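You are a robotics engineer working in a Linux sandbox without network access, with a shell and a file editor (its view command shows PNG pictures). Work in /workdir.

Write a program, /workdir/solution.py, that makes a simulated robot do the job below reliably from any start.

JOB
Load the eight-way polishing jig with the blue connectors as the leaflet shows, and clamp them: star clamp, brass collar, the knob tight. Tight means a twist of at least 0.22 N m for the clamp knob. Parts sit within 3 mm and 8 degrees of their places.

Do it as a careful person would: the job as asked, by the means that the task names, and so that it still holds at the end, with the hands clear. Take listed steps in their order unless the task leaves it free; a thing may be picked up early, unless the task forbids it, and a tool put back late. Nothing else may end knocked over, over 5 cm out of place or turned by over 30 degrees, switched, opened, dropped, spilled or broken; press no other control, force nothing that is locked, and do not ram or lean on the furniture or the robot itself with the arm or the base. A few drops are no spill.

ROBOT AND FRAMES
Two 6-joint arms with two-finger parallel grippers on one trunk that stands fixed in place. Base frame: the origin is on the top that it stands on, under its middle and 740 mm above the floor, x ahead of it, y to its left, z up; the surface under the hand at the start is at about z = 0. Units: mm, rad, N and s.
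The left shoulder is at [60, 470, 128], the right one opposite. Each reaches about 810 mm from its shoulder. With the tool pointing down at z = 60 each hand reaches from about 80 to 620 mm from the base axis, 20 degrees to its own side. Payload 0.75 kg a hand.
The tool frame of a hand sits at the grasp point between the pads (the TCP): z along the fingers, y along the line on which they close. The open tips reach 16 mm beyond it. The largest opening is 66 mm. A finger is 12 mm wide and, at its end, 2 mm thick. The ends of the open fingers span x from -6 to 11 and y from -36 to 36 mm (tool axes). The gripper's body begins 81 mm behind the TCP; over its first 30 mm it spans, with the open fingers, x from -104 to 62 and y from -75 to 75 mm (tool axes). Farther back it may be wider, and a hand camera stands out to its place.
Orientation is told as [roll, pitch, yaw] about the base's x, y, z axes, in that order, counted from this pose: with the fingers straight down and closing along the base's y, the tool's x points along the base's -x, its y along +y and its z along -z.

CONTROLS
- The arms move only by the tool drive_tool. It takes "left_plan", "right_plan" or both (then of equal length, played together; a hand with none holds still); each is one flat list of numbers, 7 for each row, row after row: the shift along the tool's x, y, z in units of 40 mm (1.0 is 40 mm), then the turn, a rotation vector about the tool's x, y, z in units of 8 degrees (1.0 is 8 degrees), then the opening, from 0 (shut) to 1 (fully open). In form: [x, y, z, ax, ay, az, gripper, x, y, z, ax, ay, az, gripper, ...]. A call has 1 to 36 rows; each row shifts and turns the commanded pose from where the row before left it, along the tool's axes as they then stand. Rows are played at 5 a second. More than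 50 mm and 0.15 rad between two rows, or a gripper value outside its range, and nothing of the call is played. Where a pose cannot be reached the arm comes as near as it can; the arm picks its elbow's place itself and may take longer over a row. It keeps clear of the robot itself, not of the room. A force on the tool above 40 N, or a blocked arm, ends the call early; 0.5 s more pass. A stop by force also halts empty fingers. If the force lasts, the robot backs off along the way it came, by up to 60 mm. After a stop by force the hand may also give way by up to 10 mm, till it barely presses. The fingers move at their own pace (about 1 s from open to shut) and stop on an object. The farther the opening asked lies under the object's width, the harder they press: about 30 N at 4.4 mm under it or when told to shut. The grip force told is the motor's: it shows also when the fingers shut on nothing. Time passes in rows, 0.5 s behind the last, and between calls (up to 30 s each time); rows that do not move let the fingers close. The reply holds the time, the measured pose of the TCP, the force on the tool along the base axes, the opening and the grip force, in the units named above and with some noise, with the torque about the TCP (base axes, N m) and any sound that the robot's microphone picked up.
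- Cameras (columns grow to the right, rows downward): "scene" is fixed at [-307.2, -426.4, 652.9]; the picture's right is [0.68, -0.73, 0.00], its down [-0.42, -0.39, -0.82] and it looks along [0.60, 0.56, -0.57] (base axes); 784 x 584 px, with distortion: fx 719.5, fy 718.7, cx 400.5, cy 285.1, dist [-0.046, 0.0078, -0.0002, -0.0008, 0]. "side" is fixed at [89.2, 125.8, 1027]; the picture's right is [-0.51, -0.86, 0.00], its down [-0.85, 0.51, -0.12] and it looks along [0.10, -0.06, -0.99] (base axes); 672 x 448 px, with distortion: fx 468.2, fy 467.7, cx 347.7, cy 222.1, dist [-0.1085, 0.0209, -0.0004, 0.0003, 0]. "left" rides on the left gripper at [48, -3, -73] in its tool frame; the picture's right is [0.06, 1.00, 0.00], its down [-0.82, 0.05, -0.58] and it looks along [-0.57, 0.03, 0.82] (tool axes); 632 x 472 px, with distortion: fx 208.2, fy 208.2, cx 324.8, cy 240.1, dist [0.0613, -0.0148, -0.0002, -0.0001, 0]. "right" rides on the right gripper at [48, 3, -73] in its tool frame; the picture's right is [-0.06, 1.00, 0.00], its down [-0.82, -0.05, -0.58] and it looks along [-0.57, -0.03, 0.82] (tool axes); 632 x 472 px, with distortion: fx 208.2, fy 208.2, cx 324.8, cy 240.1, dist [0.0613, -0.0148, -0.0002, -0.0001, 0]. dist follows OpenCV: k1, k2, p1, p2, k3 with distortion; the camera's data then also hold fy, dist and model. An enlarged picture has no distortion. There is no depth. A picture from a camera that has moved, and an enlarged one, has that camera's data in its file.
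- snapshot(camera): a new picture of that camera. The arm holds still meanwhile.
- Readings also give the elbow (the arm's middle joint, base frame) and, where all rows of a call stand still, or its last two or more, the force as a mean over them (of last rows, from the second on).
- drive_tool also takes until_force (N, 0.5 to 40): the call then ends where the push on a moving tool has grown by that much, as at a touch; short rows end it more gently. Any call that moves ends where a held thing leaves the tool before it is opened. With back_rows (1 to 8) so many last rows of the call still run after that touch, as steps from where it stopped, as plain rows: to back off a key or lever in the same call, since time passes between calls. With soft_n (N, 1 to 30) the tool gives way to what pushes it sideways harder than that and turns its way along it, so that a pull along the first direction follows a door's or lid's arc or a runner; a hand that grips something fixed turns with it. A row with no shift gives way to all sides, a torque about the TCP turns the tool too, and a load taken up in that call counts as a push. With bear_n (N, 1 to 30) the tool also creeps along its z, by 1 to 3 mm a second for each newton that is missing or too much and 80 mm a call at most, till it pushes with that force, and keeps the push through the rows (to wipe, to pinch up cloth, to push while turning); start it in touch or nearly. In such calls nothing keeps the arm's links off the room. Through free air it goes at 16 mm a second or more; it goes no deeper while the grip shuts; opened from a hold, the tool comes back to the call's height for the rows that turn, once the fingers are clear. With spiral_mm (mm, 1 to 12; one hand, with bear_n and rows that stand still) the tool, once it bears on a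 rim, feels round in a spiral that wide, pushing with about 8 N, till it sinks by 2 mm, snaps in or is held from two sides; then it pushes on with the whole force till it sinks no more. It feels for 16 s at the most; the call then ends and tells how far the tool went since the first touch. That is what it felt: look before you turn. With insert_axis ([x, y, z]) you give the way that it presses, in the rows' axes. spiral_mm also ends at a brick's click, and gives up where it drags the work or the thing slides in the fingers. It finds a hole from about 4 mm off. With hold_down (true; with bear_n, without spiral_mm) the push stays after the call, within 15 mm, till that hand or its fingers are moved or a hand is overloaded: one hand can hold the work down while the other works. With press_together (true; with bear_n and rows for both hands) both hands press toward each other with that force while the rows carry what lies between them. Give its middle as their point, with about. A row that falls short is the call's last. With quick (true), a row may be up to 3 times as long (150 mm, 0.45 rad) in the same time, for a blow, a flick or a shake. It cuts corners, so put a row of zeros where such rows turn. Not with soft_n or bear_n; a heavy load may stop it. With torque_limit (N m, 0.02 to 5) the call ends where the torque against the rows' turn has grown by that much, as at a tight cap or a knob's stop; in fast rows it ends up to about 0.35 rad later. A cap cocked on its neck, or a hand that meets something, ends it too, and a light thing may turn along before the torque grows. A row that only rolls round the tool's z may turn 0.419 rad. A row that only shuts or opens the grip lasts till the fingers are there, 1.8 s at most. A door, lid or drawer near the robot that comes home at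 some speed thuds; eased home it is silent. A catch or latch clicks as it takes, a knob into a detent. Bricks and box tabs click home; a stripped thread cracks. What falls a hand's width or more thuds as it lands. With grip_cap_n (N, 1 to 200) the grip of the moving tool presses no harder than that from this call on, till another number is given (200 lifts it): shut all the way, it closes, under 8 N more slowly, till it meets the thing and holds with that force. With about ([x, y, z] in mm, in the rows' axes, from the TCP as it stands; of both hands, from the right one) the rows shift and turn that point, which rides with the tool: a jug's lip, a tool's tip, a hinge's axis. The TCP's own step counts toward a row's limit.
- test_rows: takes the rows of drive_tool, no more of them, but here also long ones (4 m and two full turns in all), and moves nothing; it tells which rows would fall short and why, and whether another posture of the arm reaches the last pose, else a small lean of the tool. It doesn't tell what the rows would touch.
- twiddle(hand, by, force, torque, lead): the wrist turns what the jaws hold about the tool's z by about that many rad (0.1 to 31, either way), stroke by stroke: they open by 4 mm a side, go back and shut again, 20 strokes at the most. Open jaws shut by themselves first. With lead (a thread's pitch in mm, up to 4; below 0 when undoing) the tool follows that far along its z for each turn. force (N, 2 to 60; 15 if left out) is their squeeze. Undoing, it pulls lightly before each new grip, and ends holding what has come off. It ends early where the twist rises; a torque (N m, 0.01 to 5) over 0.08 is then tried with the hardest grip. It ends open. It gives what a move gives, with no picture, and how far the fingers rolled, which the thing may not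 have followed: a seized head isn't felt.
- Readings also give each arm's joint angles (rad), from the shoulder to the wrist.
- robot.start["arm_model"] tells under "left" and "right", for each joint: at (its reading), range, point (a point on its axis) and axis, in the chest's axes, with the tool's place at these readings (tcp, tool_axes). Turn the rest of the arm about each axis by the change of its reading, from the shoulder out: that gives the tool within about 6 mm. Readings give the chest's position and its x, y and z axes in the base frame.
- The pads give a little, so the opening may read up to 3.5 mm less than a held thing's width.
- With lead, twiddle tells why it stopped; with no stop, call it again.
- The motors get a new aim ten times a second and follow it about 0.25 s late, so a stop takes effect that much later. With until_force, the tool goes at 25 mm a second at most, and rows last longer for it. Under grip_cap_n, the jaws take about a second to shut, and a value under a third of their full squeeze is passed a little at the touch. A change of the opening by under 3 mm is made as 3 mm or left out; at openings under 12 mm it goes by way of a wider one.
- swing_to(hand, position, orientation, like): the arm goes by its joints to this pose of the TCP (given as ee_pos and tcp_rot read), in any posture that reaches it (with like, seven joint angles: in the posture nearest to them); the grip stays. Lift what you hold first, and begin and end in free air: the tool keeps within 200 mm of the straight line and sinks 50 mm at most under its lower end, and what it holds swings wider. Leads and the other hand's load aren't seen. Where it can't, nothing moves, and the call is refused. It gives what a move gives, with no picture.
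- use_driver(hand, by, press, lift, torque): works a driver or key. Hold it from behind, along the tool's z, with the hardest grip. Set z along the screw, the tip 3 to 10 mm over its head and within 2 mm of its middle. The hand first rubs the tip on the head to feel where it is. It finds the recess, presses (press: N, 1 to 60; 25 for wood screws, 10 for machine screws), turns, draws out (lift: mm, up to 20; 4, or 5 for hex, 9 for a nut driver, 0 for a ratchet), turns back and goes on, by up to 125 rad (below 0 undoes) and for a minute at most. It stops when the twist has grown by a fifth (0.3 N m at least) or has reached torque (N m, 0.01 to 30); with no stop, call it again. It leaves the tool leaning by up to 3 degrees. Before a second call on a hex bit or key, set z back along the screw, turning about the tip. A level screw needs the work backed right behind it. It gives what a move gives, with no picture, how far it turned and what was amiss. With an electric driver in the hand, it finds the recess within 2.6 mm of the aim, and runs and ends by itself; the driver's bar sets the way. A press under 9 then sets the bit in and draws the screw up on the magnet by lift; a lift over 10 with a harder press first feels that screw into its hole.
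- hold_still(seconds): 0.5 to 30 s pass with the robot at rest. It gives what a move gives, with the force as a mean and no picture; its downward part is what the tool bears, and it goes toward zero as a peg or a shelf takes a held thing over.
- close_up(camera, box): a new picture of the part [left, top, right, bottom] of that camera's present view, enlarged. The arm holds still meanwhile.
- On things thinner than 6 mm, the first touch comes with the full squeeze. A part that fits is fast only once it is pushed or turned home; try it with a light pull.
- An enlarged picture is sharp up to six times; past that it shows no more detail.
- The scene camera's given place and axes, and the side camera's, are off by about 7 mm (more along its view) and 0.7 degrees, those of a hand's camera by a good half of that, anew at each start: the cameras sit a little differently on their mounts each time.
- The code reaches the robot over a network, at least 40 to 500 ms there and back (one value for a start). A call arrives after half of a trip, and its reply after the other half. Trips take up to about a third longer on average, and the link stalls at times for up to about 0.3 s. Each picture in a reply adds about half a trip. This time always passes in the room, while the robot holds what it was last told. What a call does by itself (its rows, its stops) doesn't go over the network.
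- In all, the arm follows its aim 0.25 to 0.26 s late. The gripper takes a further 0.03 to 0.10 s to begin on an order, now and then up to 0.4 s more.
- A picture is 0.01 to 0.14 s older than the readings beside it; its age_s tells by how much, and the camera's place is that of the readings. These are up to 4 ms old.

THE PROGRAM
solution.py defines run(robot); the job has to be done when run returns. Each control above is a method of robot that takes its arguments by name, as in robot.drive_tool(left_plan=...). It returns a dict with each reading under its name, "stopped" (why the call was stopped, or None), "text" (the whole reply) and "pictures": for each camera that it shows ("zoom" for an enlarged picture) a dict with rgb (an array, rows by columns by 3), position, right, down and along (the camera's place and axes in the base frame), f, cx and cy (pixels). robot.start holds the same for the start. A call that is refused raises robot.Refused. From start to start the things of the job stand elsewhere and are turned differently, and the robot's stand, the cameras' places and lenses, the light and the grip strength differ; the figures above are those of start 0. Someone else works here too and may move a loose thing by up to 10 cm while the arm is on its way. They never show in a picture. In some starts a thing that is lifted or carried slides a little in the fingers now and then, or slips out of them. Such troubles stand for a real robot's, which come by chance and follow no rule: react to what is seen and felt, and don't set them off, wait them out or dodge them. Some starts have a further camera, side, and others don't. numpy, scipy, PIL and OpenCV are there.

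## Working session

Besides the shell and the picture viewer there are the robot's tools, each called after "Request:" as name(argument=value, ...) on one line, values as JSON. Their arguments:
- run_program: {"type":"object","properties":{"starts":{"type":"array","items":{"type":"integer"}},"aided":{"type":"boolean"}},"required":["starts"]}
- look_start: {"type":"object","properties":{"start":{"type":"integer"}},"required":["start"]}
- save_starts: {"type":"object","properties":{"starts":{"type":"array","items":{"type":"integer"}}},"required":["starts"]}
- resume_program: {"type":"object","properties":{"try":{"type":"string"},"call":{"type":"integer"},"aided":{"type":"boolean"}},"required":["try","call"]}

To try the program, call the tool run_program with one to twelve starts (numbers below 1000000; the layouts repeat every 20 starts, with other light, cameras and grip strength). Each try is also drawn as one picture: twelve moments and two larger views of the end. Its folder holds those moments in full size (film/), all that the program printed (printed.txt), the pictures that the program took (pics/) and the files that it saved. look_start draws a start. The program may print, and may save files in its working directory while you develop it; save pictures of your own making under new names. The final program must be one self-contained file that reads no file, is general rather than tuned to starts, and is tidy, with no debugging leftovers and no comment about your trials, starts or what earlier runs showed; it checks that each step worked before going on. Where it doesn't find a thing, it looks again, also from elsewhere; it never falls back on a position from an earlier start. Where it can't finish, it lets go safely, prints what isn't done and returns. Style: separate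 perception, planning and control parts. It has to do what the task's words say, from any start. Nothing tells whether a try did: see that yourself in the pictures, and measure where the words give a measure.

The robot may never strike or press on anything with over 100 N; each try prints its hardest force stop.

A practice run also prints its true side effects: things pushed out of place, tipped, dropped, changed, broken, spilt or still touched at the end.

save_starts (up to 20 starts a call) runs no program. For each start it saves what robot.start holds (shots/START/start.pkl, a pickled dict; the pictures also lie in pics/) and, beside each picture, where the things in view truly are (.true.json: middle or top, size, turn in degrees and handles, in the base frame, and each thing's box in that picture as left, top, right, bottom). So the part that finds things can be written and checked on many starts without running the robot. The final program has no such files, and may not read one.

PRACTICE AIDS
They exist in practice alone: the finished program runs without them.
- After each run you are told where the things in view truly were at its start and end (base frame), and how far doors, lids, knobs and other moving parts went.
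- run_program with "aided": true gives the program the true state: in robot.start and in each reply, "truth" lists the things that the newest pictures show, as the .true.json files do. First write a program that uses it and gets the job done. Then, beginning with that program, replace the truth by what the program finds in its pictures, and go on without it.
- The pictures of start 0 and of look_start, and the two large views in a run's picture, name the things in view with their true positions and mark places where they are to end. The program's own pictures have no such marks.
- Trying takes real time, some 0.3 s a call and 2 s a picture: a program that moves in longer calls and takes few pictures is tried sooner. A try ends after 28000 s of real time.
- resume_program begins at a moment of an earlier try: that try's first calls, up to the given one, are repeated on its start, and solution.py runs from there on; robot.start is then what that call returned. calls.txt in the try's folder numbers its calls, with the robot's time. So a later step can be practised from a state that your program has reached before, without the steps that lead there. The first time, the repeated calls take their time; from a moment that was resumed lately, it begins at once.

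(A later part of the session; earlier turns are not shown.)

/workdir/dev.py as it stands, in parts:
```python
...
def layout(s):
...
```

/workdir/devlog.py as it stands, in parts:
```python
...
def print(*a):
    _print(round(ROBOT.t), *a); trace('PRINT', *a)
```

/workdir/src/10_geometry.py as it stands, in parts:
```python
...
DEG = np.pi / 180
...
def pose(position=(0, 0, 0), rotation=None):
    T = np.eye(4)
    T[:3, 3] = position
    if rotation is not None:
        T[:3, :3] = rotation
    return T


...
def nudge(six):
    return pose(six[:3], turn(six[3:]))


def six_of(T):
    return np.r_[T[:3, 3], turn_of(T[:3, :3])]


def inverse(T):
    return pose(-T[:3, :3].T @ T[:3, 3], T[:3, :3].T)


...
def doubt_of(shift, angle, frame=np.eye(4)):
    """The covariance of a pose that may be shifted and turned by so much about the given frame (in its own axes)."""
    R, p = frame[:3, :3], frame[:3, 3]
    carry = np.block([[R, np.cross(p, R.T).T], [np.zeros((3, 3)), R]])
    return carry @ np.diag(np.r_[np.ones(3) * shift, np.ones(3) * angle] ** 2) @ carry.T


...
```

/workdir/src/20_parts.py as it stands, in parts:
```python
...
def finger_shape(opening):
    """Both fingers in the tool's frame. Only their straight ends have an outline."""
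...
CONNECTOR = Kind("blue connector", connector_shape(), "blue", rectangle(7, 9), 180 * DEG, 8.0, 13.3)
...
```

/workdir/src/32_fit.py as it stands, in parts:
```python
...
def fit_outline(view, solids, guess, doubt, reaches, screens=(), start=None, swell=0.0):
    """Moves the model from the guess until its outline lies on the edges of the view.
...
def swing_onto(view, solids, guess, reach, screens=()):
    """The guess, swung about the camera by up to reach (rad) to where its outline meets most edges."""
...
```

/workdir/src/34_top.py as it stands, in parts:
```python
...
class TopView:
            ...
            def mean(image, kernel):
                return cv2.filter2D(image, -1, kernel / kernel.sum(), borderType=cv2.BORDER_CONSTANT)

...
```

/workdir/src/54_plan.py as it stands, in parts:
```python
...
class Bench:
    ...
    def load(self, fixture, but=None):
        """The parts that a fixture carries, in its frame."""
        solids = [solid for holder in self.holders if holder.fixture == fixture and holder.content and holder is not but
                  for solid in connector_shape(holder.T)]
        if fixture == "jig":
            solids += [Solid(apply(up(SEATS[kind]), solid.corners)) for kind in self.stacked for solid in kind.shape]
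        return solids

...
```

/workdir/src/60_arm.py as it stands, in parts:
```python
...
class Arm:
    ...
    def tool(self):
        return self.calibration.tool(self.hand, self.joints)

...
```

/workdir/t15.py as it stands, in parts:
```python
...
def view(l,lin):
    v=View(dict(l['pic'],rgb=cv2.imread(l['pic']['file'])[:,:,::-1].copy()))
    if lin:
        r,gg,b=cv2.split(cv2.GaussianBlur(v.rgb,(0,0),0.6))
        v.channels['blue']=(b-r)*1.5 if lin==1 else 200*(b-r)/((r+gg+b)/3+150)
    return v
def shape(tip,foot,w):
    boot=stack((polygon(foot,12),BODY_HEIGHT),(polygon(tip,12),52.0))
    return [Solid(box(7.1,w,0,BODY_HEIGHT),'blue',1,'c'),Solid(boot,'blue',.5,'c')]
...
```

```bash
cd /workdir && cat src/70_job.py devlog.py ed.py replay.py showlog.py
```

```text
# ======================================================================================
# The job
# ======================================================================================

SURVEY = [(320, 240, 22 * DEG), (300, 240, 0.0), (215, 240, 0.0), (130, 240, 0.0)]
SECOND_SURVEY = [(300, 130, 22 * DEG), (260, 130, 0.0), (175, 130, 0.0), (175, 330, -12 * DEG), (260, 380, 0.0),
                 (300, 380, 22 * DEG)]


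class GiveUp(Exception):
    """The job cannot be finished."""


class Job:
    def __init__(self, robot):
        self.robot = robot
        chest = pose(robot.start["chest position"], np.array(robot.start["chest axes"]).T)
        calibration = Calibration({name: Kinematics(robot.start["arm_model"][name], chest) for name in ("right", "left")})
        self.bench = Bench(calibration)
        self.hands = {name: Hand(robot, name, self.bench) for name in calibration.arms}
        self.tight = False

    def hand(self, name):
        """This hand, with the other one out of its way."""
        for other in self.hands.values():
            if other.name != name:
                other.park()
        return self.hands[name]

    # ---------------------------------------------------------------- finding things

    def look_round(self, places):
        shots = []
        for name in self.hands:
            hand = self.hand(name)
            hand.arm.opening = FULL_OPENING
            for x, y, lean in places:
                hand.go(flat_pose(x, y * hand.side + 20) @ grip_pose(285, np.pi, lean))
                if hand.eye.mount_support < 0.95:
                    hand.eye.find_mount()
                shots.append(hand.eye.shoot())
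            places = places[::-1]
        return shots

    @staticmethod
    def candidates(shots, top_views, kind, swing=0.01):
        """Where the shots show things of this kind: (score, place, shot), the clearest first."""
        spots = sorted(((score, k, place) for k, top in enumerate(top_views) for score, place in top.spots(kind)),
                       key=lambda spot: -spot[0])
        fits = [(score, shots[k].identify(kind, place, swing=swing), shots[k]) for score, k, place in spots[:8] if score > 0.4]
        found = [(score * fit.support, flat_pose(*fit.T[:2, 3], 0, yaw_of(fit.T)), shot) for score, fit, shot in fits]
        trace("candidates", kind.name, [(round(float(f[0]), 2), f[1][:2, 3].round().tolist()) for f in sorted(found, key=lambda f: -f[0])[:4]])
        return sorted((candidate for candidate in found if candidate[0] > 0.38), key=lambda candidate: -candidate[0])

    def find_fixtures(self, shots):
        bench = self.bench
        if "jig" not in bench.fixtures:
            found = self.candidates(shots, [shot.top_view() for shot in shots], JIG, swing=0.04)
            if not found:
                return
            _, place, first = found[0]
            bench.add_fixture("jig", JIG, flat_pose(*place[:2, 3], 0, wrap(yaw_of(place), JIG.period)),
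                              [socket_pose(index) for index in range(8)])
            for shot in sorted(shots, key=lambda shot: shot is not first):
                shot.sight("jig", JIG, reach=0.15)
        for _, place, shot in self.candidates(shots, [shot.top_view() for shot in shots], RACK):
            known = [norm((bench.calibration.place(name) - place)[:2, 3]) < 100 for name in bench.fixtures]
            contents = [shot.content(place @ slot_pose(index)) for index in range(5)]
            if not any(known) and "blue" in contents:
                name = f"rack {len(bench.fixtures)}"
                bench.add_fixture(name, RACK, flat_pose(*place[:2, 3], 0, wrap(yaw_of(place), RACK.period)),
                                  [slot_pose(index) for index in range(5)])
                for holder in bench.holders[-5:]:
                    holder.content = "other"
                shot.sight(name, RACK, bench.load(name), 0.05)

    def inspect(self, hand, name, facing):
        """Looks at a fixture from close above and notes what it holds."""
        hand.go(self.bench.calibration.place(name) @ grip_pose(135, facing) @ pose([-15, 0, 0]))
        frame, shot = hand.see_fixture(name, 0.08), hand.eye.shoot()
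        if name != "jig":
            for holder in self.bench.holders:
                if holder.fixture == name:
                    holder.content = shot.content(frame @ holder.T)
            trace("contents", name, [h.content for h in self.bench.holders if h.fixture == name])

    def survey(self):
        bench, shots = self.bench, []
        for places in (SURVEY, SECOND_SURVEY):
            shots += self.look_round(places)
            self.find_fixtures(shots)
            if len(bench.fixtures) >= 3:
                break
        if "jig" not in bench.fixtures:
            raise GiveUp("the jig is not found")
        for name in ("left", "right"):
            hand = self.hand(name)
            for facing in (135 * DEG, 45 * DEG):
                self.inspect(hand, "jig", facing * hand.side)
            for fixture, kind in bench.fixtures.items():
                if kind is RACK and (bench.calibration.place(fixture) - bench.calibration.place("jig"))[1, 3] * hand.side > 0:
                    self.inspect(hand, fixture, np.pi)
        top_views = [shot.top_view() for shot in shots]
        for kind in SEATS:
            found = self.candidates(shots, top_views, kind)
            if found:
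                bench.loose[kind] = found[0][1]
        bench.note_unknown(top_views)

    def find_loose(self, kind):
        """Looks for a loose part around where it was last, then all over the table."""
        bench = self.bench
        if kind in bench.missing:
            x, y = bench.missing.pop(kind)[:2, 3]
            hand = self.hand("left" if y > 0 else "right")
            hand.arm.opening = FULL_OPENING
            shots = []
            for ahead in (15, 100, -70):
                hand.go(flat_pose(np.clip(x + ahead, 130, 320), np.clip(y, -330, 400)) @ grip_pose(285, np.pi, 22 * DEG * (x + ahead > 370)))
                shots.append(hand.eye.shoot())
                found = self.candidates(shots, [shot.top_view() for shot in shots], kind)
                if found and (found[0][0] > 0.55 or len(shots) == 3):
                    bench.loose[kind] = found[0][1]
                    return
        for places in (SURVEY, SECOND_SURVEY):
            shots = self.look_round(places)
            found = self.candidates(shots, [shot.top_view() for shot in shots], kind)
            if found:
                bench.loose[kind] = found[0][1]
                return
        raise GiveUp(f"the {kind.name} is not found")

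    # ---------------------------------------------------------------- the steps

    def holding(self):
        return next((hand for hand in self.hands.values() if hand.eye.held), None)

    def load_connector(self):
        """Fills the next socket, or brings a connector nearer to it."""
        if not self.holding():
            plan = plan_connector(self.bench)
            if plan is None:
                raise GiveUp("no blue connector is within reach")
            name, lean, source, self.target = plan
            trace("plan", name, lean / DEG, source.fixture, self.bench.place(source)[:2, 3], self.bench.holders.index(self.target))
            self.hand(name).take_connector(source, lean)
        self.holding().put_connector(self.target)

    def fetch(self, kind):
        """Gets a loose part into a hand that reaches the post, by way of the table if need be."""
        bench = self.bench
        at_post = bench.calibration.place("jig") @ grip_pose(POST_TOP + kind.grip + 8, np.pi)
        post = {name: strain(arm, at_post) for name, arm in bench.calibration.arms.items()}
        while not (self.holding() and post[self.holding().name] < UNREACHABLE):
            if self.holding():
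                self.holding().put_on_table(list(self.hands))
            if kind not in bench.loose:
                self.find_loose(kind)
            obstacles = bench.obstacles(kind)
            costs = {name: table_grip(bench, obstacles, name, kind, bench.loose[kind], kind.width + 20)[0] + min(post[name], 100)
                     for name in self.hands}
            trace("fetch", kind.name, costs, post)
            if min(costs.values()) >= UNREACHABLE or min(post.values()) >= UNREACHABLE:
                raise GiveUp(f"the {kind.name} or the post is out of reach")
            self.hand(min(costs, key=costs.get)).take_loose(kind)
        return self.holding()

    def stack(self, kind):
        self.fetch(kind).put_on_post()

    def clamp(self):
        hand = self.fetch(KNOB)
        hand.start_knob()
        twist = hand.tighten_knob()
        hand.let_go(KNOB.width + 15, 50)
        self.tight = True
        print(f"The knob took a twist of {twist:.2f} N m.")

    def back_off(self):
        for hand in self.hands.values():
            if not hand.parked and apply(hand.arm.tool, [0, 0, FINGER_TIP])[2] < CRUISE - 10:
                hand.arm.relax()
                hand.arm.lift(45)

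    def persist(self, step, *arguments):
        for _ in range(5):
            try:
                return step(*arguments)
            except (Setback, self.robot.Refused) as trouble:
                print(f"Trying again: {trouble}")
                self.back_off()
        raise GiveUp("a step failed again and again")

    def do(self):
        self.persist(self.survey)
        while not all(socket.content for socket in self.bench.sockets):
            self.persist(self.load_connector)
        self.persist(self.stack, STAR)
        self.persist(self.stack, COLLAR)
        self.persist(self.clamp)


def run(robot):
    job = Job(robot)
    try:
        job.do()
    except GiveUp as reason:
        print(f"Not done: {reason}")
    for hand in job.hands.values():
        hand.park()


import pickle, traceback, time
np.set_printoptions(linewidth=200, suppress=True, precision=2)
class Logged:
    def __init__(s, robot):
        s._r = robot; s.start = robot.start; s.Refused = robot.Refused; s.log = []; s.t = 0
    def __getattr__(s, name):
        def call(**kw):
            r = getattr(s._r, name)(**kw); s.t = r.get('t', s.t)
            s.log.append((name, kw, {k: ({c: {a: b for a, b in p.items() if a != 'rgb'} for c, p in v.items()} if k == 'pictures' else v) for k, v in r.items()}))
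            return r
        return call
_run = run
def run(robot):
    global ROBOT
    ROBOT = L = Logged(robot)
    try: _run(L)
    except Exception: traceback.print_exc(file=__import__('sys').stdout)
    pickle.dump(({k: v for k, v in robot.start.items() if k != 'pictures'}, L.log), open('log.pkl', 'wb'))
TRACE = []
def trace(*a):
    TRACE.append(' '.join([str(round(ROBOT.t, 1)), '#%d' % len(ROBOT.log)] + [('%.2f' % x if isinstance(x, float) else str(x)) for x in a]))
    open('trace.txt', 'w').write('\n'.join(TRACE) + '\n')
_print = print
def print(*a):
    _print(round(ROBOT.t), *a); trace('PRINT', *a)
def sub(path,*pairs):
    p='/workdir/src/'+path; s=open(p).read()
    for a,b in zip(pairs[::2],pairs[1::2]):
        assert s.count(a)==1,(path,a,s.count(a)); s=s.replace(a,b)
    open(p,'w').write(s)
def between(path,a,b,new):
    p='/workdir/src/'+path; s=open(p).read()
    i=s.index(a); j=len(s) if b is None else s.index(b,i)
    open(p,'w').write(s[:i]+new+s[j:])
"""Replays a logged run through the current src (same calls assumed) up to a call number; returns the Job."""
import sys,numpy as np
from dev import *
np.set_printoptions(linewidth=200,suppress=True,precision=2)
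class Stop(BaseException): pass
class Replay:
    class Refused(Exception): pass
    def __init__(s,run,stop):
        s.start,s.log=load_log(run); s.n=0; s.stop=stop; s.t=0
    def __getattr__(s,name):
        def call(**kw):
            if s.n>=min(s.stop,len(s.log)): raise Stop()
            n,k,r=s.log[s.n]; s.n+=1
            if n!=name: print('DIVERGES at',s.n,n,name); raise Stop()
            return r
        return call
def replay(run,stop,verbose=False,source=None):
    g={}
    if source: exec(compile(open(source).read().split('\nimport pickle, traceback')[0],source,'exec'),g)
    else: g=load_src()
    R=Replay(run,stop)
    g['trace']=(lambda *a:print('#%d'%R.n,*a)) if verbose else (lambda *a:None)
    job=g['Job'](R)
    try: job.do()
    except Stop: pass
    g.pop("run"); return g,job,R
import sys,numpy as np
from dev import *
np.set_printoptions(linewidth=200,suppress=True,precision=1)
run,a,b=sys.argv[1],int(sys.argv[2]),int(sys.argv[3])
start,log=load_log(run)
for i in range(a-1,min(b,len(log))):
    n,kw,r=log[i]
    hand='left' if ('left_plan' in kw or kw.get('hand')=='left' or kw.get('camera')=='left') else 'right'
    plan=kw.get(hand+'_plan')
    d=''
    if plan is not None:
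        p=np.array(plan).reshape(-1,7); d=f'rows {len(p)} sum {p[:,:3].sum(0)*40} turn {p[:,3:6].sum(0)*8} g {p[-1,6]*66:.1f}'
    o={k:v for k,v in kw.items() if not k.endswith('_plan') and k not in('position','orientation','like','insert_axis')}
    pic=[p['file'].split('/')[-1] for p in (r.get('pictures') or {}).values()]
    if pic: print(i+1,n,pic); continue
    print(i+1,n,hand,d,o,'t',round(r['t'],1),np.array(r[hand+'_ee_pos']),'F',np.array(r[hand+'_force']),'w',r[hand+'_gripper_width'],r[hand+'_grip_force'],r['stopped'] or '', [l for l in r['text'].split('\n') if 'sound' in l.lower() or 'heard' in l.lower()] or '')
```

```bash
cd /workdir && cat x10.py | head -70; ls shots | head -30; python3 - <<'E'
import json,glob,numpy as np
for s in range(20):
    d={}
    for f in glob.glob(f'shots/{s}/pics/*.true.json')+glob.glob(f'shots/{s}/*.true.json'):
        j=json.load(open(f))
        L=j if isinstance(j,list) else j.get('things',j)
        for t in L:
            d[t['name']]=t
    if s==0: print(list(d))
    out=[]
    for n,t in d.items():
        if any(k in n for k in('star','collar','knob')):
            p=np.array(t.get('middle',t.get('top')))
            out.append(f"{n[:12]} {p[:2].round()} L{np.hypot(p[0]-60,p[1]-470):.0f} R{np.hypot(p[0]-60,p[1]+470):.0f} P{np.hypot(*p[:2]):.0f}")
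    print(s,' | '.join(sorted(out)))
E
```

```text
def run(robot):
    job = Job(robot); arm = job.hands['left'].arm; K = arm.kinematics
    def test(T):
        q = K.posture(T)
        if q is None: return None
        hi = K.posture(up(130) @ T)
        path = K.line(arm.aim, hi, 200)[3::4] + [hi, q]
        poses = [K.forward(x) for x in [arm.aim] + path]
        plan = [float(x) for a, b in zip(poses, poses[1:]) for x in (*(six_of(inverse(a) @ b) / np.repeat([40, 8 * DEG], 3)), 0.8)]
        return robot.test_rows(left_plan=plan)
    for T in (flat_pose(60, 340) @ grip_pose(7, -90 * DEG), flat_pose(300, 340) @ grip_pose(7, np.pi)):
        r = test(T); _print({k: v for k, v in r.items() if not k.startswith(('left_', 'right_', 'chest', 'truth'))})
    ok = test(T)['text']
    for centre, radii, bearings in (((60, 470), (110, 130, 150, 170, 190, 210), (-90, -45)), ((0, 0), (100, 130, 160), (45, 0))):
        for b in bearings:
            for rad in radii:
                p = np.array(centre) + rad * np.array([np.cos(b * DEG), np.sin(b * DEG)])
                row = ''
                for f in range(0, 360, 30):
                    r = test(flat_pose(*p) @ grip_pose(5, (b + f) * DEG))
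                    row += ' ' if r is None else 'B' if 'body' in r['text'] else '.' if 'short' not in r['text'].split('\n')[0] or r['text'][:25] == ok[:25] else 'x'
                _print(centre, b, rad, row)
0
1
10
11
12
13
14
15
16
17
18
19
2
3
4
5
6
7
8
9
['unpolished connector', 'star clamp', 'brass collar', 'clamp knob', 'eight-way polishing jig', 'leaflet', 'scrap tray']Traceback (most recent call last):
  File "<stdin>", line 14, in <module>
IndexError: too many indices for array: array is 0-dimensional, but 1 were indexed
```

```bash
cd /workdir && cat dev.py mkset.py; cat t16.py; ls sets; cat runs/023_start1/printed.txt | head -60
```

```text
import json,cv2,numpy as np,glob,os,pickle
def load_src(*names):
    g={}
    for f in sorted(glob.glob('/workdir/src/*.py')):
        if not names or any(os.path.basename(f).startswith(n) for n in names):
            exec(compile(open(f).read(),f,'exec'),g)
    return g
def loadpic(path):
    path=path.replace('.png','')
    j=json.load(open(path+'.json'))
    p={k:(np.array(v) if isinstance(v,list) else v) for k,v in j.items()}
    p['rgb']=cv2.imread(path+'.png')[:,:,::-1].copy()
    return p
def overlay(g,view,items,name=None,k=1,screens=(),crop=None):
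    im=cv2.resize(view.rgb[:,:,::-1].astype(np.uint8),None,fx=k,fy=k,interpolation=cv2.INTER_CUBIC)
    for n,(solids,T) in enumerate(items):
        o=g['Outline'](view,solids,T,screens,spacing=4.0)
        for a in o.pixels: cv2.circle(im,tuple(np.round(((a+.5)*k-.5)*8).astype(int)),7,[(255,0,255),(0,255,255),(0,255,0),(0,128,255)][n%4],-1,cv2.LINE_AA,3)
    if crop: im=im[crop[1]*k:crop[3]*k,crop[0]*k:crop[2]*k]
    if name: cv2.imwrite(name,im)
    return im
def load_log(run):
    start,log=pickle.load(open(f'/workdir/runs/{run}/log.pkl','rb'))
    files=[f for f in sorted(glob.glob(f'/workdir/runs/{run}/pics/*.png'),key=lambda f:int(os.path.basename(f).split('_')[0])) if not os.path.basename(f).startswith('000')]
    n=sum(len(r.get('pictures') or {}) for _,_,r in log);files=files[len(files)-n:];i=0
    class Pic(dict):
        def __missing__(s,k):
            if k=='rgb': return cv2.imread(s['file'])[:,:,::-1].copy()
            raise KeyError(k)
    for name,kw,r in log:
        for c in list(r.get('pictures') or {}):
            r['pictures'][c]=Pic(r['pictures'][c],file=files[i]);i+=1
    return start,log
def layout(s):
    out={}
    for f in glob.glob(f'/workdir/shots/{s%20}/pics/*.true.json'):
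        for t in json.load(open(f))['things']:
            if t['name'] in('star clamp','brass collar','clamp knob'): out[t['name'].split()[0 if t['name'][0]=='s' else 1]]=t['centre'][:2]+[t['yaw']]
    j={0:(305,0),10:(305,0),11:(305,0),1:(255,0),12:(255,0),3:(255,100),4:(255,100),5:(305,150),6:(305,150),9:(305,150),19:(255,50)}.get(s%20,(305,50))
    out['jig']=list(j)+[0];out['L']=[j[0]-65,j[1]+215,0];out['R']=[j[0]-65,j[1]-215,0]
    return out
import replay as rp
from replay import *
import sys,pickle
def go(r):
    g={}; src=f'/workdir/runs/{r}/solution.py'
    exec(compile(open(src).read().split('\nimport pickle, traceback')[0],src,'exec'),g)
    R=Replay(r,10000); g['trace']=lambda *a:None; g['print']=lambda *a:None
    carries=[];loose=[];cur={}
    Eye,Hand,Shot=g['Eye'],g['Hand'],g['Shot']; inverse=g['inverse']
    o1=Eye.see_held
    def see_held(s):
        prior=s.held.T; kind=s.held.kind.name; ok=o1(s)
        cur.setdefault('looks',[]).append(dict(pic=dict(R.log[R.n-1][2]['pictures']['zoom']),mount=s.mount,width=s.arm.width,prior=prior,n=R.n)); cur['kind']=kind
        return ok
    Eye.see_held=see_held
    o2=Hand.height_over
    def height_over(s,place):
        cur['seat']=inverse(s.arm.tool)@place; cur.setdefault('feet',[]).append((R.n,cur['seat'],s.eye.held.T)); return o2(s,place)
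    Hand.height_over=height_over
    o3=Hand.let_go
    def let_go(s,*a):
        carries.append(dict(cur,run=r)); cur.clear(); return o3(s,*a)
    Hand.let_go=let_go
    o5=Hand.close_on
    def close_on(s,*a): cur.clear(); return o5(s,*a)
    Hand.close_on=close_on
    o4=Hand.see_loose
    def see_loose(s,kind,any_yaw=False,slack=3.0):
        guess=s.bench.loose[kind]
        try: return o4(s,kind,any_yaw,slack)
        finally: loose.append(dict(run=r,n=R.n,kind=kind.name,far=any_yaw,guess=guess,pic=dict(R.log[R.n-1][2]['pictures'][s.name]),mount=s.eye.mount,width=s.arm.width,tool=s.arm.tool))
    Hand.see_loose=see_loose
    try: g['Job'](R).do()
    except (Stop,Exception) as e: print(r,R.n,len(R.log),type(e).__name__)
    pickle.dump((carries,loose),open(f'sets/{r}.pkl','wb'))
for r in sys.argv[1:]: go(r)
exec(open('t15.py').read().split("old=CONNECTOR")[0])
new=shape(1.4,3.35,8.9)
for c in C:
    T0=c['looks'][0]['prior']; e0=six_of(inverse(c['seat'])@T0)
    if abs(e0[2])<1.8: continue
    out=[]
    for l in c['looks']:
        v=view(l,1); tool=inverse(l['mount']); fingers=[(finger_shape(l['width']),tool,0.2)]; pinch=inverse(T0)@pose([3.5,0,14])
        f=fit_outline(v,new,tool@T0,doubt_of([2,.7,4],[.02,.08,.03],pinch),[0.04,0.02,0.012,0.008,0.005],fingers,swell=.1)
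        e=six_of(inverse(c['seat'])@l['mount']@f.T); out+=[e[0],e[2],e[4]/DEG]
    print(c['run'],c['looks'][0]['n'],'prior',e0[[0,2]],'fits',np.array(out),'feet',np.array([(inverse(s)@T0)[2,3] for n,s,_ in c['feet']]),'lean',round(abs(np.arcsin(T0[0,2]))/DEG))
021_start0.pkl
021_start22.pkl
021_start3.pkl
021_start5.pkl
022_start1.pkl
022_start10.pkl
022_start11.pkl
022_start12.pkl
022_start3.pkl
022_start4.pkl
022_start6.pkl
022_start7.pkl
022_start8.pkl
022_start9.pkl
{'stopped': None, 'text': 'left hand would fall short: row 7, 8 (row 7: joint 6 at its end (1 is at the shoulder); short by 8.0 mm and 0.035 rad; no clear posture reaches the last pose from here; it does with the tool turned by [0.192, 0.192, 0.0] rad about the base axes)', 'left hand would fall short': 'row 7, 8 (row 7: joint 6 at its end (1 is at the shoulder); short by 8.0 mm and 0.035 rad; no clear posture reaches the last pose from here; it does with the tool turned by [0.192, 0.192, 0.0] rad about the base axes)', 'pictures': {}}
{'stopped': None, 'text': 'every row is in reach', 'every row is in reach': '', 'pictures': {}}
(60, 470) -90 110 xBBBBBBBBBBB
(60, 470) -90 130 xBBBBBBBBBBB
(60, 470) -90 150 xBBBBB..BBBB
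(60, 470) -90 170 x.BBB.....B.
(60, 470) -90 190 x...........
(60, 470) -90 210 x...........
(60, 470) -45 110 xBBBBBBBBBBB
(60, 470) -45 130 xBBBBB.BBBBB
(60, 470) -45 150 xBBBB..BBBBB
(60, 470) -45 170 x.BBB...BBB.
(60, 470) -45 190 x...........
(60, 470) -45 210 x...........
(0, 0) 45 100 B.BBB...BBBB
(0, 0) 45 130 ............
(0, 0) 45 160 ............
(0, 0) 0 100 B.B.......B.
(0, 0) 0 130 ............
(0, 0) 0 160 ............
```

```bash
cd /workdir && python3 - <<'E'
from dev import *
for s in range(20):
    d=layout(s); out=[]
    for n in('star','collar','knob'):
        if n not in d: out.append(n+' ?'); continue
        p=np.array(d[n][:2])
        out.append(f"{n:6} ({p[0]:4.0f},{p[1]:4.0f}) L{np.hypot(p[0]-60,p[1]-470):4.0f} R{np.hypot(p[0]-60,p[1]+470):4.0f} P{np.hypot(*p[:2]):4.0f}")
    print(f'{s:2}',d['jig'][:2],' | '.join(out))
E
cat t15.py; cat t17.py | head -30
```

```text
 0 [305, 0] star   ( 344, 327) L 318 R 846 P 475 | collar ( 387, -94) L 652 R 498 P 398 | knob   ( 314,-292) L 803 R 310 P 429
 1 [255, 0] star   (  44, 319) L 152 R 789 P 322 | collar ( 263,-235) L 734 R 311 P 353 | knob   ( 309,-172) L 689 R 388 P 354
 2 [305, 50] star   ( 131, 131) L 346 R 605 P 185 | collar ( 408,-153) L 714 R 471 P 436 | knob   ( 370, -95) L 644 R 487 P 382
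 3 [255, 100] star   ( 315, 236) L 346 R 751 P 394 | collar (  63,-189) L 659 R 281 P 199 | knob   ( 347,-131) L 666 R 444 P 371
 4 [255, 100] star   ( 275, 268) L 295 R 769 P 384 | collar ( 390, 264) L 389 R 805 P 471 | knob   ( 281,-144) L 653 R 394 P 316
 5 [305, 150] star   ( 108, 135) L 338 R 607 P 173 | collar ( 325,-167) L 690 R 403 P 365 | knob   ( 164,  22) L 460 R 503 P 165
 6 [305, 150] star   (  72, 196) L 274 R 666 P 209 | collar ( 112,-129) L 601 R 345 P 171 | knob   ( 170,  74) L 411 R 555 P 185
 7 [305, 50] star   ( 341, 292) L 333 R 812 P 449 | collar ( 350,-155) L 689 R 428 P 383 | knob   ( 165, -99) L 579 R 386 P 192
 8 [305, 50] star   ( 118, 237) L 240 R 709 P 265 | collar ( 330,-211) L 733 R 374 P 392 | knob   ( 166,  80) L 404 R 560 P 184
 9 [305, 150] star   ( 342, 455) L 282 R 967 P 569 | collar ( 151, 133) L 349 R 610 P 201 | knob   ( 113,  16) L 457 R 489 P 114
10 [305, 0] star   (  84, 140) L 331 R 610 P 163 | collar ( 315, -97) L 622 R 452 P 330 | knob   ( 401,-157) L 714 R 463 P 431
11 [305, 0] star   ( 128, 235) L 245 R 708 P 268 | collar ( 418,  23) L 573 R 609 P 419 | knob   ( 353, 107) L 466 R 647 P 369
12 [255, 0] star   ( 310, 268) L 321 R 779 P 410 | collar ( 137,  67) L 410 R 542 P 153 | knob   ( 119,-346) L 818 R 137 P 366
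13 [305, 50] star   ( 325, 225) L 361 R 744 P 395 | collar ( 183, -51) L 535 R 437 P 190 | knob   (  43,-207) L 677 R 264 P 211
14 [305, 50] star   (  69, 314) L 156 R 784 P 321 | collar ( 142,-170) L 645 R 311 P 222 | knob   ( 453, -24) L 631 R 594 P 454
15 [305, 50] star   ( 349, 352) L 312 R 871 P 496 | collar ( 424,-215) L 776 R 444 P 475 | knob   ( 136, -12) L 488 R 464 P 137
16 [305, 50] star   ( 362, 207) L 400 R 741 P 417 | collar ( 374, -66) L 621 R 512 P 380 | knob   ( 305, -95) L 616 R 448 P 319
17 [305, 50] star   ( 153,  35) L 445 R 513 P 157 | collar ( 346, -59) L 601 R 501 P 351 | knob   ( 402,  23) L 563 R 600 P 403
18 [305, 50] star   ( 353, 293) L 342 R 817 P 459 | collar ( 357, 182) L 414 R 716 P 401 | knob   ( 398,-180) L 733 R 445 P 437
19 [255, 50] star   ( 293, 225) L 338 R 733 P 369 | collar ( 405, 137) L 479 R 698 P 428 | knob   ( 348,-107) L 645 R 463 P 364
import pickle,glob,sys
from dev import *
g=load_src(); globals().update(g)
np.set_printoptions(linewidth=200,suppress=True,precision=2)
C=[c for f in sorted(glob.glob('sets/*.pkl')) for c in pickle.load(open(f,'rb'))[0] if c.get('kind')=='blue connector' and 'seat' in c and len(c['looks'])==2]
def view(l,lin):
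    v=View(dict(l['pic'],rgb=cv2.imread(l['pic']['file'])[:,:,::-1].copy()))
    if lin:
        r,gg,b=cv2.split(cv2.GaussianBlur(v.rgb,(0,0),0.6))
        v.channels['blue']=(b-r)*1.5 if lin==1 else 200*(b-r)/((r+gg+b)/3+150)
    return v
def shape(tip,foot,w):
    boot=stack((polygon(foot,12),BODY_HEIGHT),(polygon(tip,12),52.0))
    return [Solid(box(7.1,w,0,BODY_HEIGHT),'blue',1,'c'),Solid(boot,'blue',.5,'c')]
def trial(name,lin,swell,sh,sz,slide=0):
    E=[];S=[]
    for c in C[::2]:
        T=c['looks'][0]['prior']@pose([0,0,slide]); row=[]
        for k,l in enumerate(c['looks']):
            v=view(l,lin); tool=inverse(l['mount']); fingers=[(finger_shape(l['width']),tool,0.2)]
            guess=tool@T; pinch=inverse(T)@pose([3.5,0,14])
            d=doubt_of([1.3,.7,sz[k]],[.02,.04,.03],pinch)
            f=fit_outline(v,sh,guess,d,[0.04,0.02,0.012,0.008,0.005],fingers,swell=swell)
            T=l['mount']@f.T; e=six_of(inverse(c['seat'])@T); row+=[e[0],e[2]]; S.append(f.support)
        E.append(row)
    E=np.array(E); print(name,lin,swell,sz,'slide',slide,'mean',E.mean(0),'sd',E.std(0),'max',np.abs(E).max(0),'support',np.percentile(S,[0,10,50]),flush=True)
old=CONNECTOR.shape; new=shape(1.4,3.35,8.9)
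if sys.argv[1]=='0':
    trial('old',0,0,old,(.4,.4)); trial('old',1,0,old,(.4,.4)); trial('new',1,0,new,(.4,.4)); trial('new',1,.8,new,(.4,.4)); trial('new',2,.8,new,(.4,.4)); trial('new',0,.8,new,(.4,.4))
else:
    trial('new',1,0,new,(3,3)); trial('new',1,.3,new,(3,3)); trial('new',1,.8,new,(3,3)); trial('new',1,.8,new,(3,3),4); trial('new',1,.3,new,(3,3),4);  trial('old',1,.3,old,(3,3))
exec(open('t15.py').read().split("old=CONNECTOR")[0])
new=shape(1.4,3.35,8.9); ims=[]
for c in C:
    if (c['run'],c['looks'][0]['n']) not in (('022_start3',114),('022_start9',88),('022_start12',254)): continue
    T0=c['looks'][0]['prior']
    for l in c['looks']:
        v=view(l,1); tool=inverse(l['mount']); fingers=[(finger_shape(l['width']),tool,0.2)]; pinch=inverse(T0)@pose([3.5,0,14])
        f=fit_outline(v,new,tool@T0,doubt_of([2,.7,4],[.02,.08,.03],pinch),[0.04,0.02,0.012,0.008,0.005],fingers,swell=.1)
        v.rgb=255*(v.rgb/255)**.6
        ims.append(overlay(g,v,[(new,tool@c['seat']),(new,tool@T0),(new,f.T)][::2],None,2,fingers,[260,150,380,472]))
cv2.imwrite('/tmp/m.png',np.hstack(ims))
```

```bash
cd /workdir
cat > t18.py <<'E'
exec(open('t15.py').read().split("old=CONNECTOR")[0])
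new=shape(1.4,3.35,8.9)
def fit_held(v,sh,tool,width,T0,last,sig,swell,multi):
    fingers=[(finger_shape(width),tool,0.2)]; pinch=inverse(T0)@pose([3.5,0,14]); guess=tool@T0
    d=doubt_of(sig[:3],sig[3:],pinch); R=[0.03,0.02,0.012,0.008,0.005]
    f=fit_outline(v,sh,guess,d,R,fingers,tool@last,swell=swell)
    if multi:
        o=[fit_outline(v,sh,guess,d,R,fingers,swing_onto(v,sh,guess@pinch@nudge(np.array([0,0,dn,0,tl,0]))@inverse(pinch),0.06,fingers),swell=swell) for dn,tl in((0,0),(4,0),(0,.2),(0,-.2))]
        b=max(o,key=lambda f:f.count)
        if b.count>multi*f.count: f=b
    return f
def trial(lin,sig,swell,multi,slide=(0,0,0)):
    E=[];S=[]
    for c in C:
        T0=c['looks'][0]['prior']; pinch=inverse(T0)@pose([3.5,0,14])
        T0=T0@pinch@nudge(np.array([slide[0],0,-slide[1],0,slide[2],0]))@inverse(pinch); T=T0
        for k,l in enumerate(c['looks']):
            f=fit_held(view(l,lin),new,inverse(l['mount']),l['width'],T0,T,sig,swell,multi and k==0 and multi)
            T=l['mount']@f.T; S.append(f.support)
        e=six_of(inverse(c['seat'])@T); E.append([e[0],e[1],e[2],e[4]/DEG])
    E=np.array(E); print(lin,sig,swell,multi,slide,'mean',E.mean(0),'sd',E.std(0),'min',E.min(0),'max',E.max(0),'sup',np.percentile(S,[0,10,50]),flush=True)
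if __name__=='__main__':
  if sys.argv[1]=='0':
    E=np.array([six_of(inverse(c['seat'])@c['looks'][0]['prior'])[[0,1,2,4]] for c in C]); print(len(C),'prior',E.mean(0),E.std(0))
    trial(1,[1.3,.7,1,.02,.08,.03],.1,0); trial(1,[1.3,.7,2.5,.02,.08,.03],.1,0); trial(1,[1.3,.7,2.5,.02,.08,.03],.1,1.15); trial(1,[1.3,.7,2.5,.02,.08,.03],.1,1.15,(0,4,0))
  else:
    trial(1,[1.3,.7,2.5,.02,.04,.03],.1,0); trial(1,[1.3,.7,1,.02,.08,.03],.1,1.15,(0,4,0)); trial(1,[1.3,.7,2.5,.02,.08,.03],.1,1.15,(0,0,.2)); trial(1,[1.3,.7,2.5,.02,.08,.03],.1,1.15,(3,0,0))
E
(python3 t18.py 0 > /tmp/a0 2>&1 & python3 t18.py 1 > /tmp/a1 2>&1; wait); cat /tmp/a0 /tmp/a1
```

```text
104 prior [ 0.44 -0.05  0.61  0.  ] [1.29 0.48 1.25 0.04]
1 [1.3, 0.7, 1, 0.02, 0.08, 0.03] 0.1 0 (0, 0, 0) mean [-0.17 -0.09  0.79  1.09] sd [0.64 0.47 1.17 2.46] min [-1.37 -1.27 -1.14 -8.54] max [3.44 1.03 4.74 9.27] sup [0.43 0.52 0.73]
1 [1.3, 0.7, 2.5, 0.02, 0.08, 0.03] 0.1 0 (0, 0, 0) mean [-0.15 -0.09  0.86  1.21] sd [0.71 0.48 1.21 2.45] min [-1.59 -1.23 -1.9  -8.07] max [3.55 1.03 4.93 9.62] sup [0.44 0.53 0.74]
1 [1.3, 0.7, 2.5, 0.02, 0.08, 0.03] 0.1 1.15 (0, 0, 0) mean [-0.15 -0.09  0.86  1.21] sd [0.71 0.48 1.21 2.45] min [-1.59 -1.23 -1.9  -8.07] max [3.55 1.03 4.93 9.62] sup [0.44 0.53 0.74]
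1 [1.3, 0.7, 2.5, 0.02, 0.08, 0.03] 0.1 1.15 (0, 4, 0) mean [ 0.55 -0.06  1.83  0.65] sd [0.83 0.49 1.26 2.84] min [ -1.06  -1.35  -1.1  -12.1 ] max [3.66 1.02 6.39 9.72] sup [0.39 0.48 0.7 ]
1 [1.3, 0.7, 2.5, 0.02, 0.04, 0.03] 0.1 0 (0, 0, 0) mean [-0.19 -0.09  0.77  0.93] sd [0.72 0.47 1.18 2.32] min [-1.49 -1.23 -1.86 -9.02] max [3.38 1.01 4.65 8.86] sup [0.42 0.53 0.74]
1 [1.3, 0.7, 1, 0.02, 0.08, 0.03] 0.1 1.15 (0, 4, 0) mean [ 1.47 -0.01  3.24  0.81] sd [0.86 0.52 1.16 2.93] min [ -0.35  -1.43   1.2  -11.31] max [4.76 1.1  7.   7.44] sup [0.33 0.41 0.55]
1 [1.3, 0.7, 2.5, 0.02, 0.08, 0.03] 0.1 1.15 (0, 0, 0.2) mean [ 0.44 -0.09  0.51 -4.31] sd [1.31 0.48 1.51 3.92] min [ -1.71  -1.21  -2.69 -16.56] max [4.8  1.08 5.81 2.17] sup [0.32 0.48 0.67]
1 [1.3, 0.7, 2.5, 0.02, 0.08, 0.03] 0.1 1.15 (3, 0, 0) mean [ 0.39 -0.05  1.71  2.77] sd [0.79 0.49 1.14 2.77] min [-1.04 -1.26 -0.61 -7.16] max [ 4.04  1.02  5.39 11.41] sup [0.36 0.5  0.7 ]
```

```bash
cd /workdir && sed -i "s/v.channels\['blue'\]=(b-r)\*1.5 if lin==1 else 200\*(b-r)\/((r+gg+b)\/3+150)/v.channels['blue']=(b-r)*{1:1.5,3:2.5}[lin] if lin in(1,3) else 400*(b-r)\/((r+gg+b)\/3+150)/" t15.py && cat > t19.py <<'E'
__name__='x'
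exec(open('t18.py').read())
if sys.argv[1]=='0':
    trial(2,[1.3,.7,2.5,.02,.08,.03],.1,0); trial(2,[1.3,.7,2.5,.02,.08,.03],.1,1.15,(0,4,0)); trial(0,[1.3,.7,2.5,.02,.08,.03],.3,0)
else:
    trial(3,[1.3,.7,2.5,.02,.08,.03],.1,0); trial(3,[1.3,.7,2.5,.02,.08,.03],.1,1.15,(0,4,0)); trial(3,[2,.7,4,.02,.15,.03],.1,1.15,(0,0,.2))
E
(python3 t19.py 0 > /tmp/a0 2>&1 & python3 t19.py 1 > /tmp/a1 2>&1; wait); cat /tmp/a0 /tmp/a1
```

```text
2 [1.3, 0.7, 2.5, 0.02, 0.08, 0.03] 0.1 0 (0, 0, 0) mean [-0.31 -0.09  0.67  1.15] sd [0.77 0.47 1.36 2.4 ] min [-2.12 -1.17 -2.6  -7.7 ] max [3.41 1.04 4.94 9.95] sup [0.43 0.53 0.72]
2 [1.3, 0.7, 2.5, 0.02, 0.08, 0.03] 0.1 1.15 (0, 4, 0) mean [ 0.35 -0.07  1.62  0.85] sd [0.94 0.49 1.46 2.72] min [ -1.65  -1.14  -1.4  -11.89] max [4.31 1.13 6.34 9.27] sup [0.41 0.5  0.7 ]
0 [1.3, 0.7, 2.5, 0.02, 0.08, 0.03] 0.3 0 (0, 0, 0) mean [-0.37 -0.1   0.6   1.09] sd [0.78 0.48 1.37 2.4 ] min [-2.29 -1.14 -2.53 -7.58] max [3.26 1.03 4.85 9.76] sup [0.45 0.53 0.72]
3 [1.3, 0.7, 2.5, 0.02, 0.08, 0.03] 0.1 0 (0, 0, 0) mean [-0.17 -0.1   0.82  1.19] sd [0.72 0.48 1.22 2.37] min [-1.62 -1.23 -1.9  -8.09] max [3.53 1.02 4.9  9.43] sup [0.44 0.55 0.75]
3 [1.3, 0.7, 2.5, 0.02, 0.08, 0.03] 0.1 1.15 (0, 4, 0) mean [ 0.47 -0.06  1.74  0.95] sd [0.81 0.5  1.27 2.7 ] min [ -1.08  -1.35  -1.06 -12.16] max [ 3.66  1.03  6.4  10.29] sup [0.39 0.51 0.71]
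3 [2, 0.7, 4, 0.02, 0.15, 0.03] 0.1 1.15 (0, 0, 0.2) mean [-0.1  -0.09  0.47 -1.34] sd [0.92 0.48 1.43 3.6 ] min [ -1.87  -1.24  -2.35 -16.07] max [3.58 0.99 5.07 9.11] sup [0.39 0.54 0.74]
```

```bash
cd /workdir && python3 - <<'E'
import pickle,glob,collections,re
c=collections.Counter()
for f in sorted(glob.glob('runs/02[12]_*/log.pkl')):
    _,log=pickle.load(open(f,'rb'))
    for i,(n,kw,r) in enumerate(log):
        if n in('snapshot','close_up'): continue
        for l in r['text'].split('\n'):
            if re.match(r'(t|left_\S+( angles)?|right_\S+( angles)?|chest \w+):',l): continue
            c[(n,re.sub(r'-?\d+(\.\d+)?','#',l)[:170])]+=1
for k,v in c.most_common(40): print(v,k)
E
```

```text
1837 ('drive_tool', 'left_mean force: [#, #, #]')
1837 ('drive_tool', 'right_mean force: [#, #, #]')
1756 ('drive_tool', "left joints allow a turn about the tool's z of: [#, #]")
1175 ('drive_tool', "right joints allow a turn about the tool's z of: [#, #]")
59 ('drive_tool', 'stops so far: #, the hardest at # N')
23 ('drive_tool', 'the right tool went since the first touch: [#, #, #]')
21 ('drive_tool', "right hand out of reach, approached as far as the arm can: row # (row #: the arm would meet the robot's body; short by # mm and # rad)")
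17 ('drive_tool', 'stopped in row # (right hand): it sank and bears again, or is held from two sides; the commanded pose is now the measured one')
17 ('drive_tool', "left hand out of reach, approached as far as the arm can: row # (row #: the arm would meet the robot's body; short by # mm and # rad)")
13 ('drive_tool', 'the left tool went since the first touch: [#, #, #]')
11 ('drive_tool', 'stopped in row # (left hand): it sank and bears again, or is held from two sides; the commanded pose is now the measured one')
3 ('swing_to', 'stops so far: #, the hardest at # N')
2 ('drive_tool', 'stopped in row # (left hand): the torque grew by the amount asked; the commanded pose is now the measured one')
1 ('drive_tool', 'stopped in row # (right hand): the torque grew by the amount asked; the commanded pose is now the measured one')
1 ('drive_tool', 'stopped in row # (left hand): the force on the tool passed its limit at # N (the readings are from after the stop); the commanded pose is now the measured one')
1 ('drive_tool', 'stopped in row # (right hand): the force on the tool passed its limit at # N (the readings are from after the stop); the commanded pose is now the measured one')
1 ('drive_tool', 'stopped in row # (left hand): the held thing left the tool; the commanded pose is now the measured one')
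```

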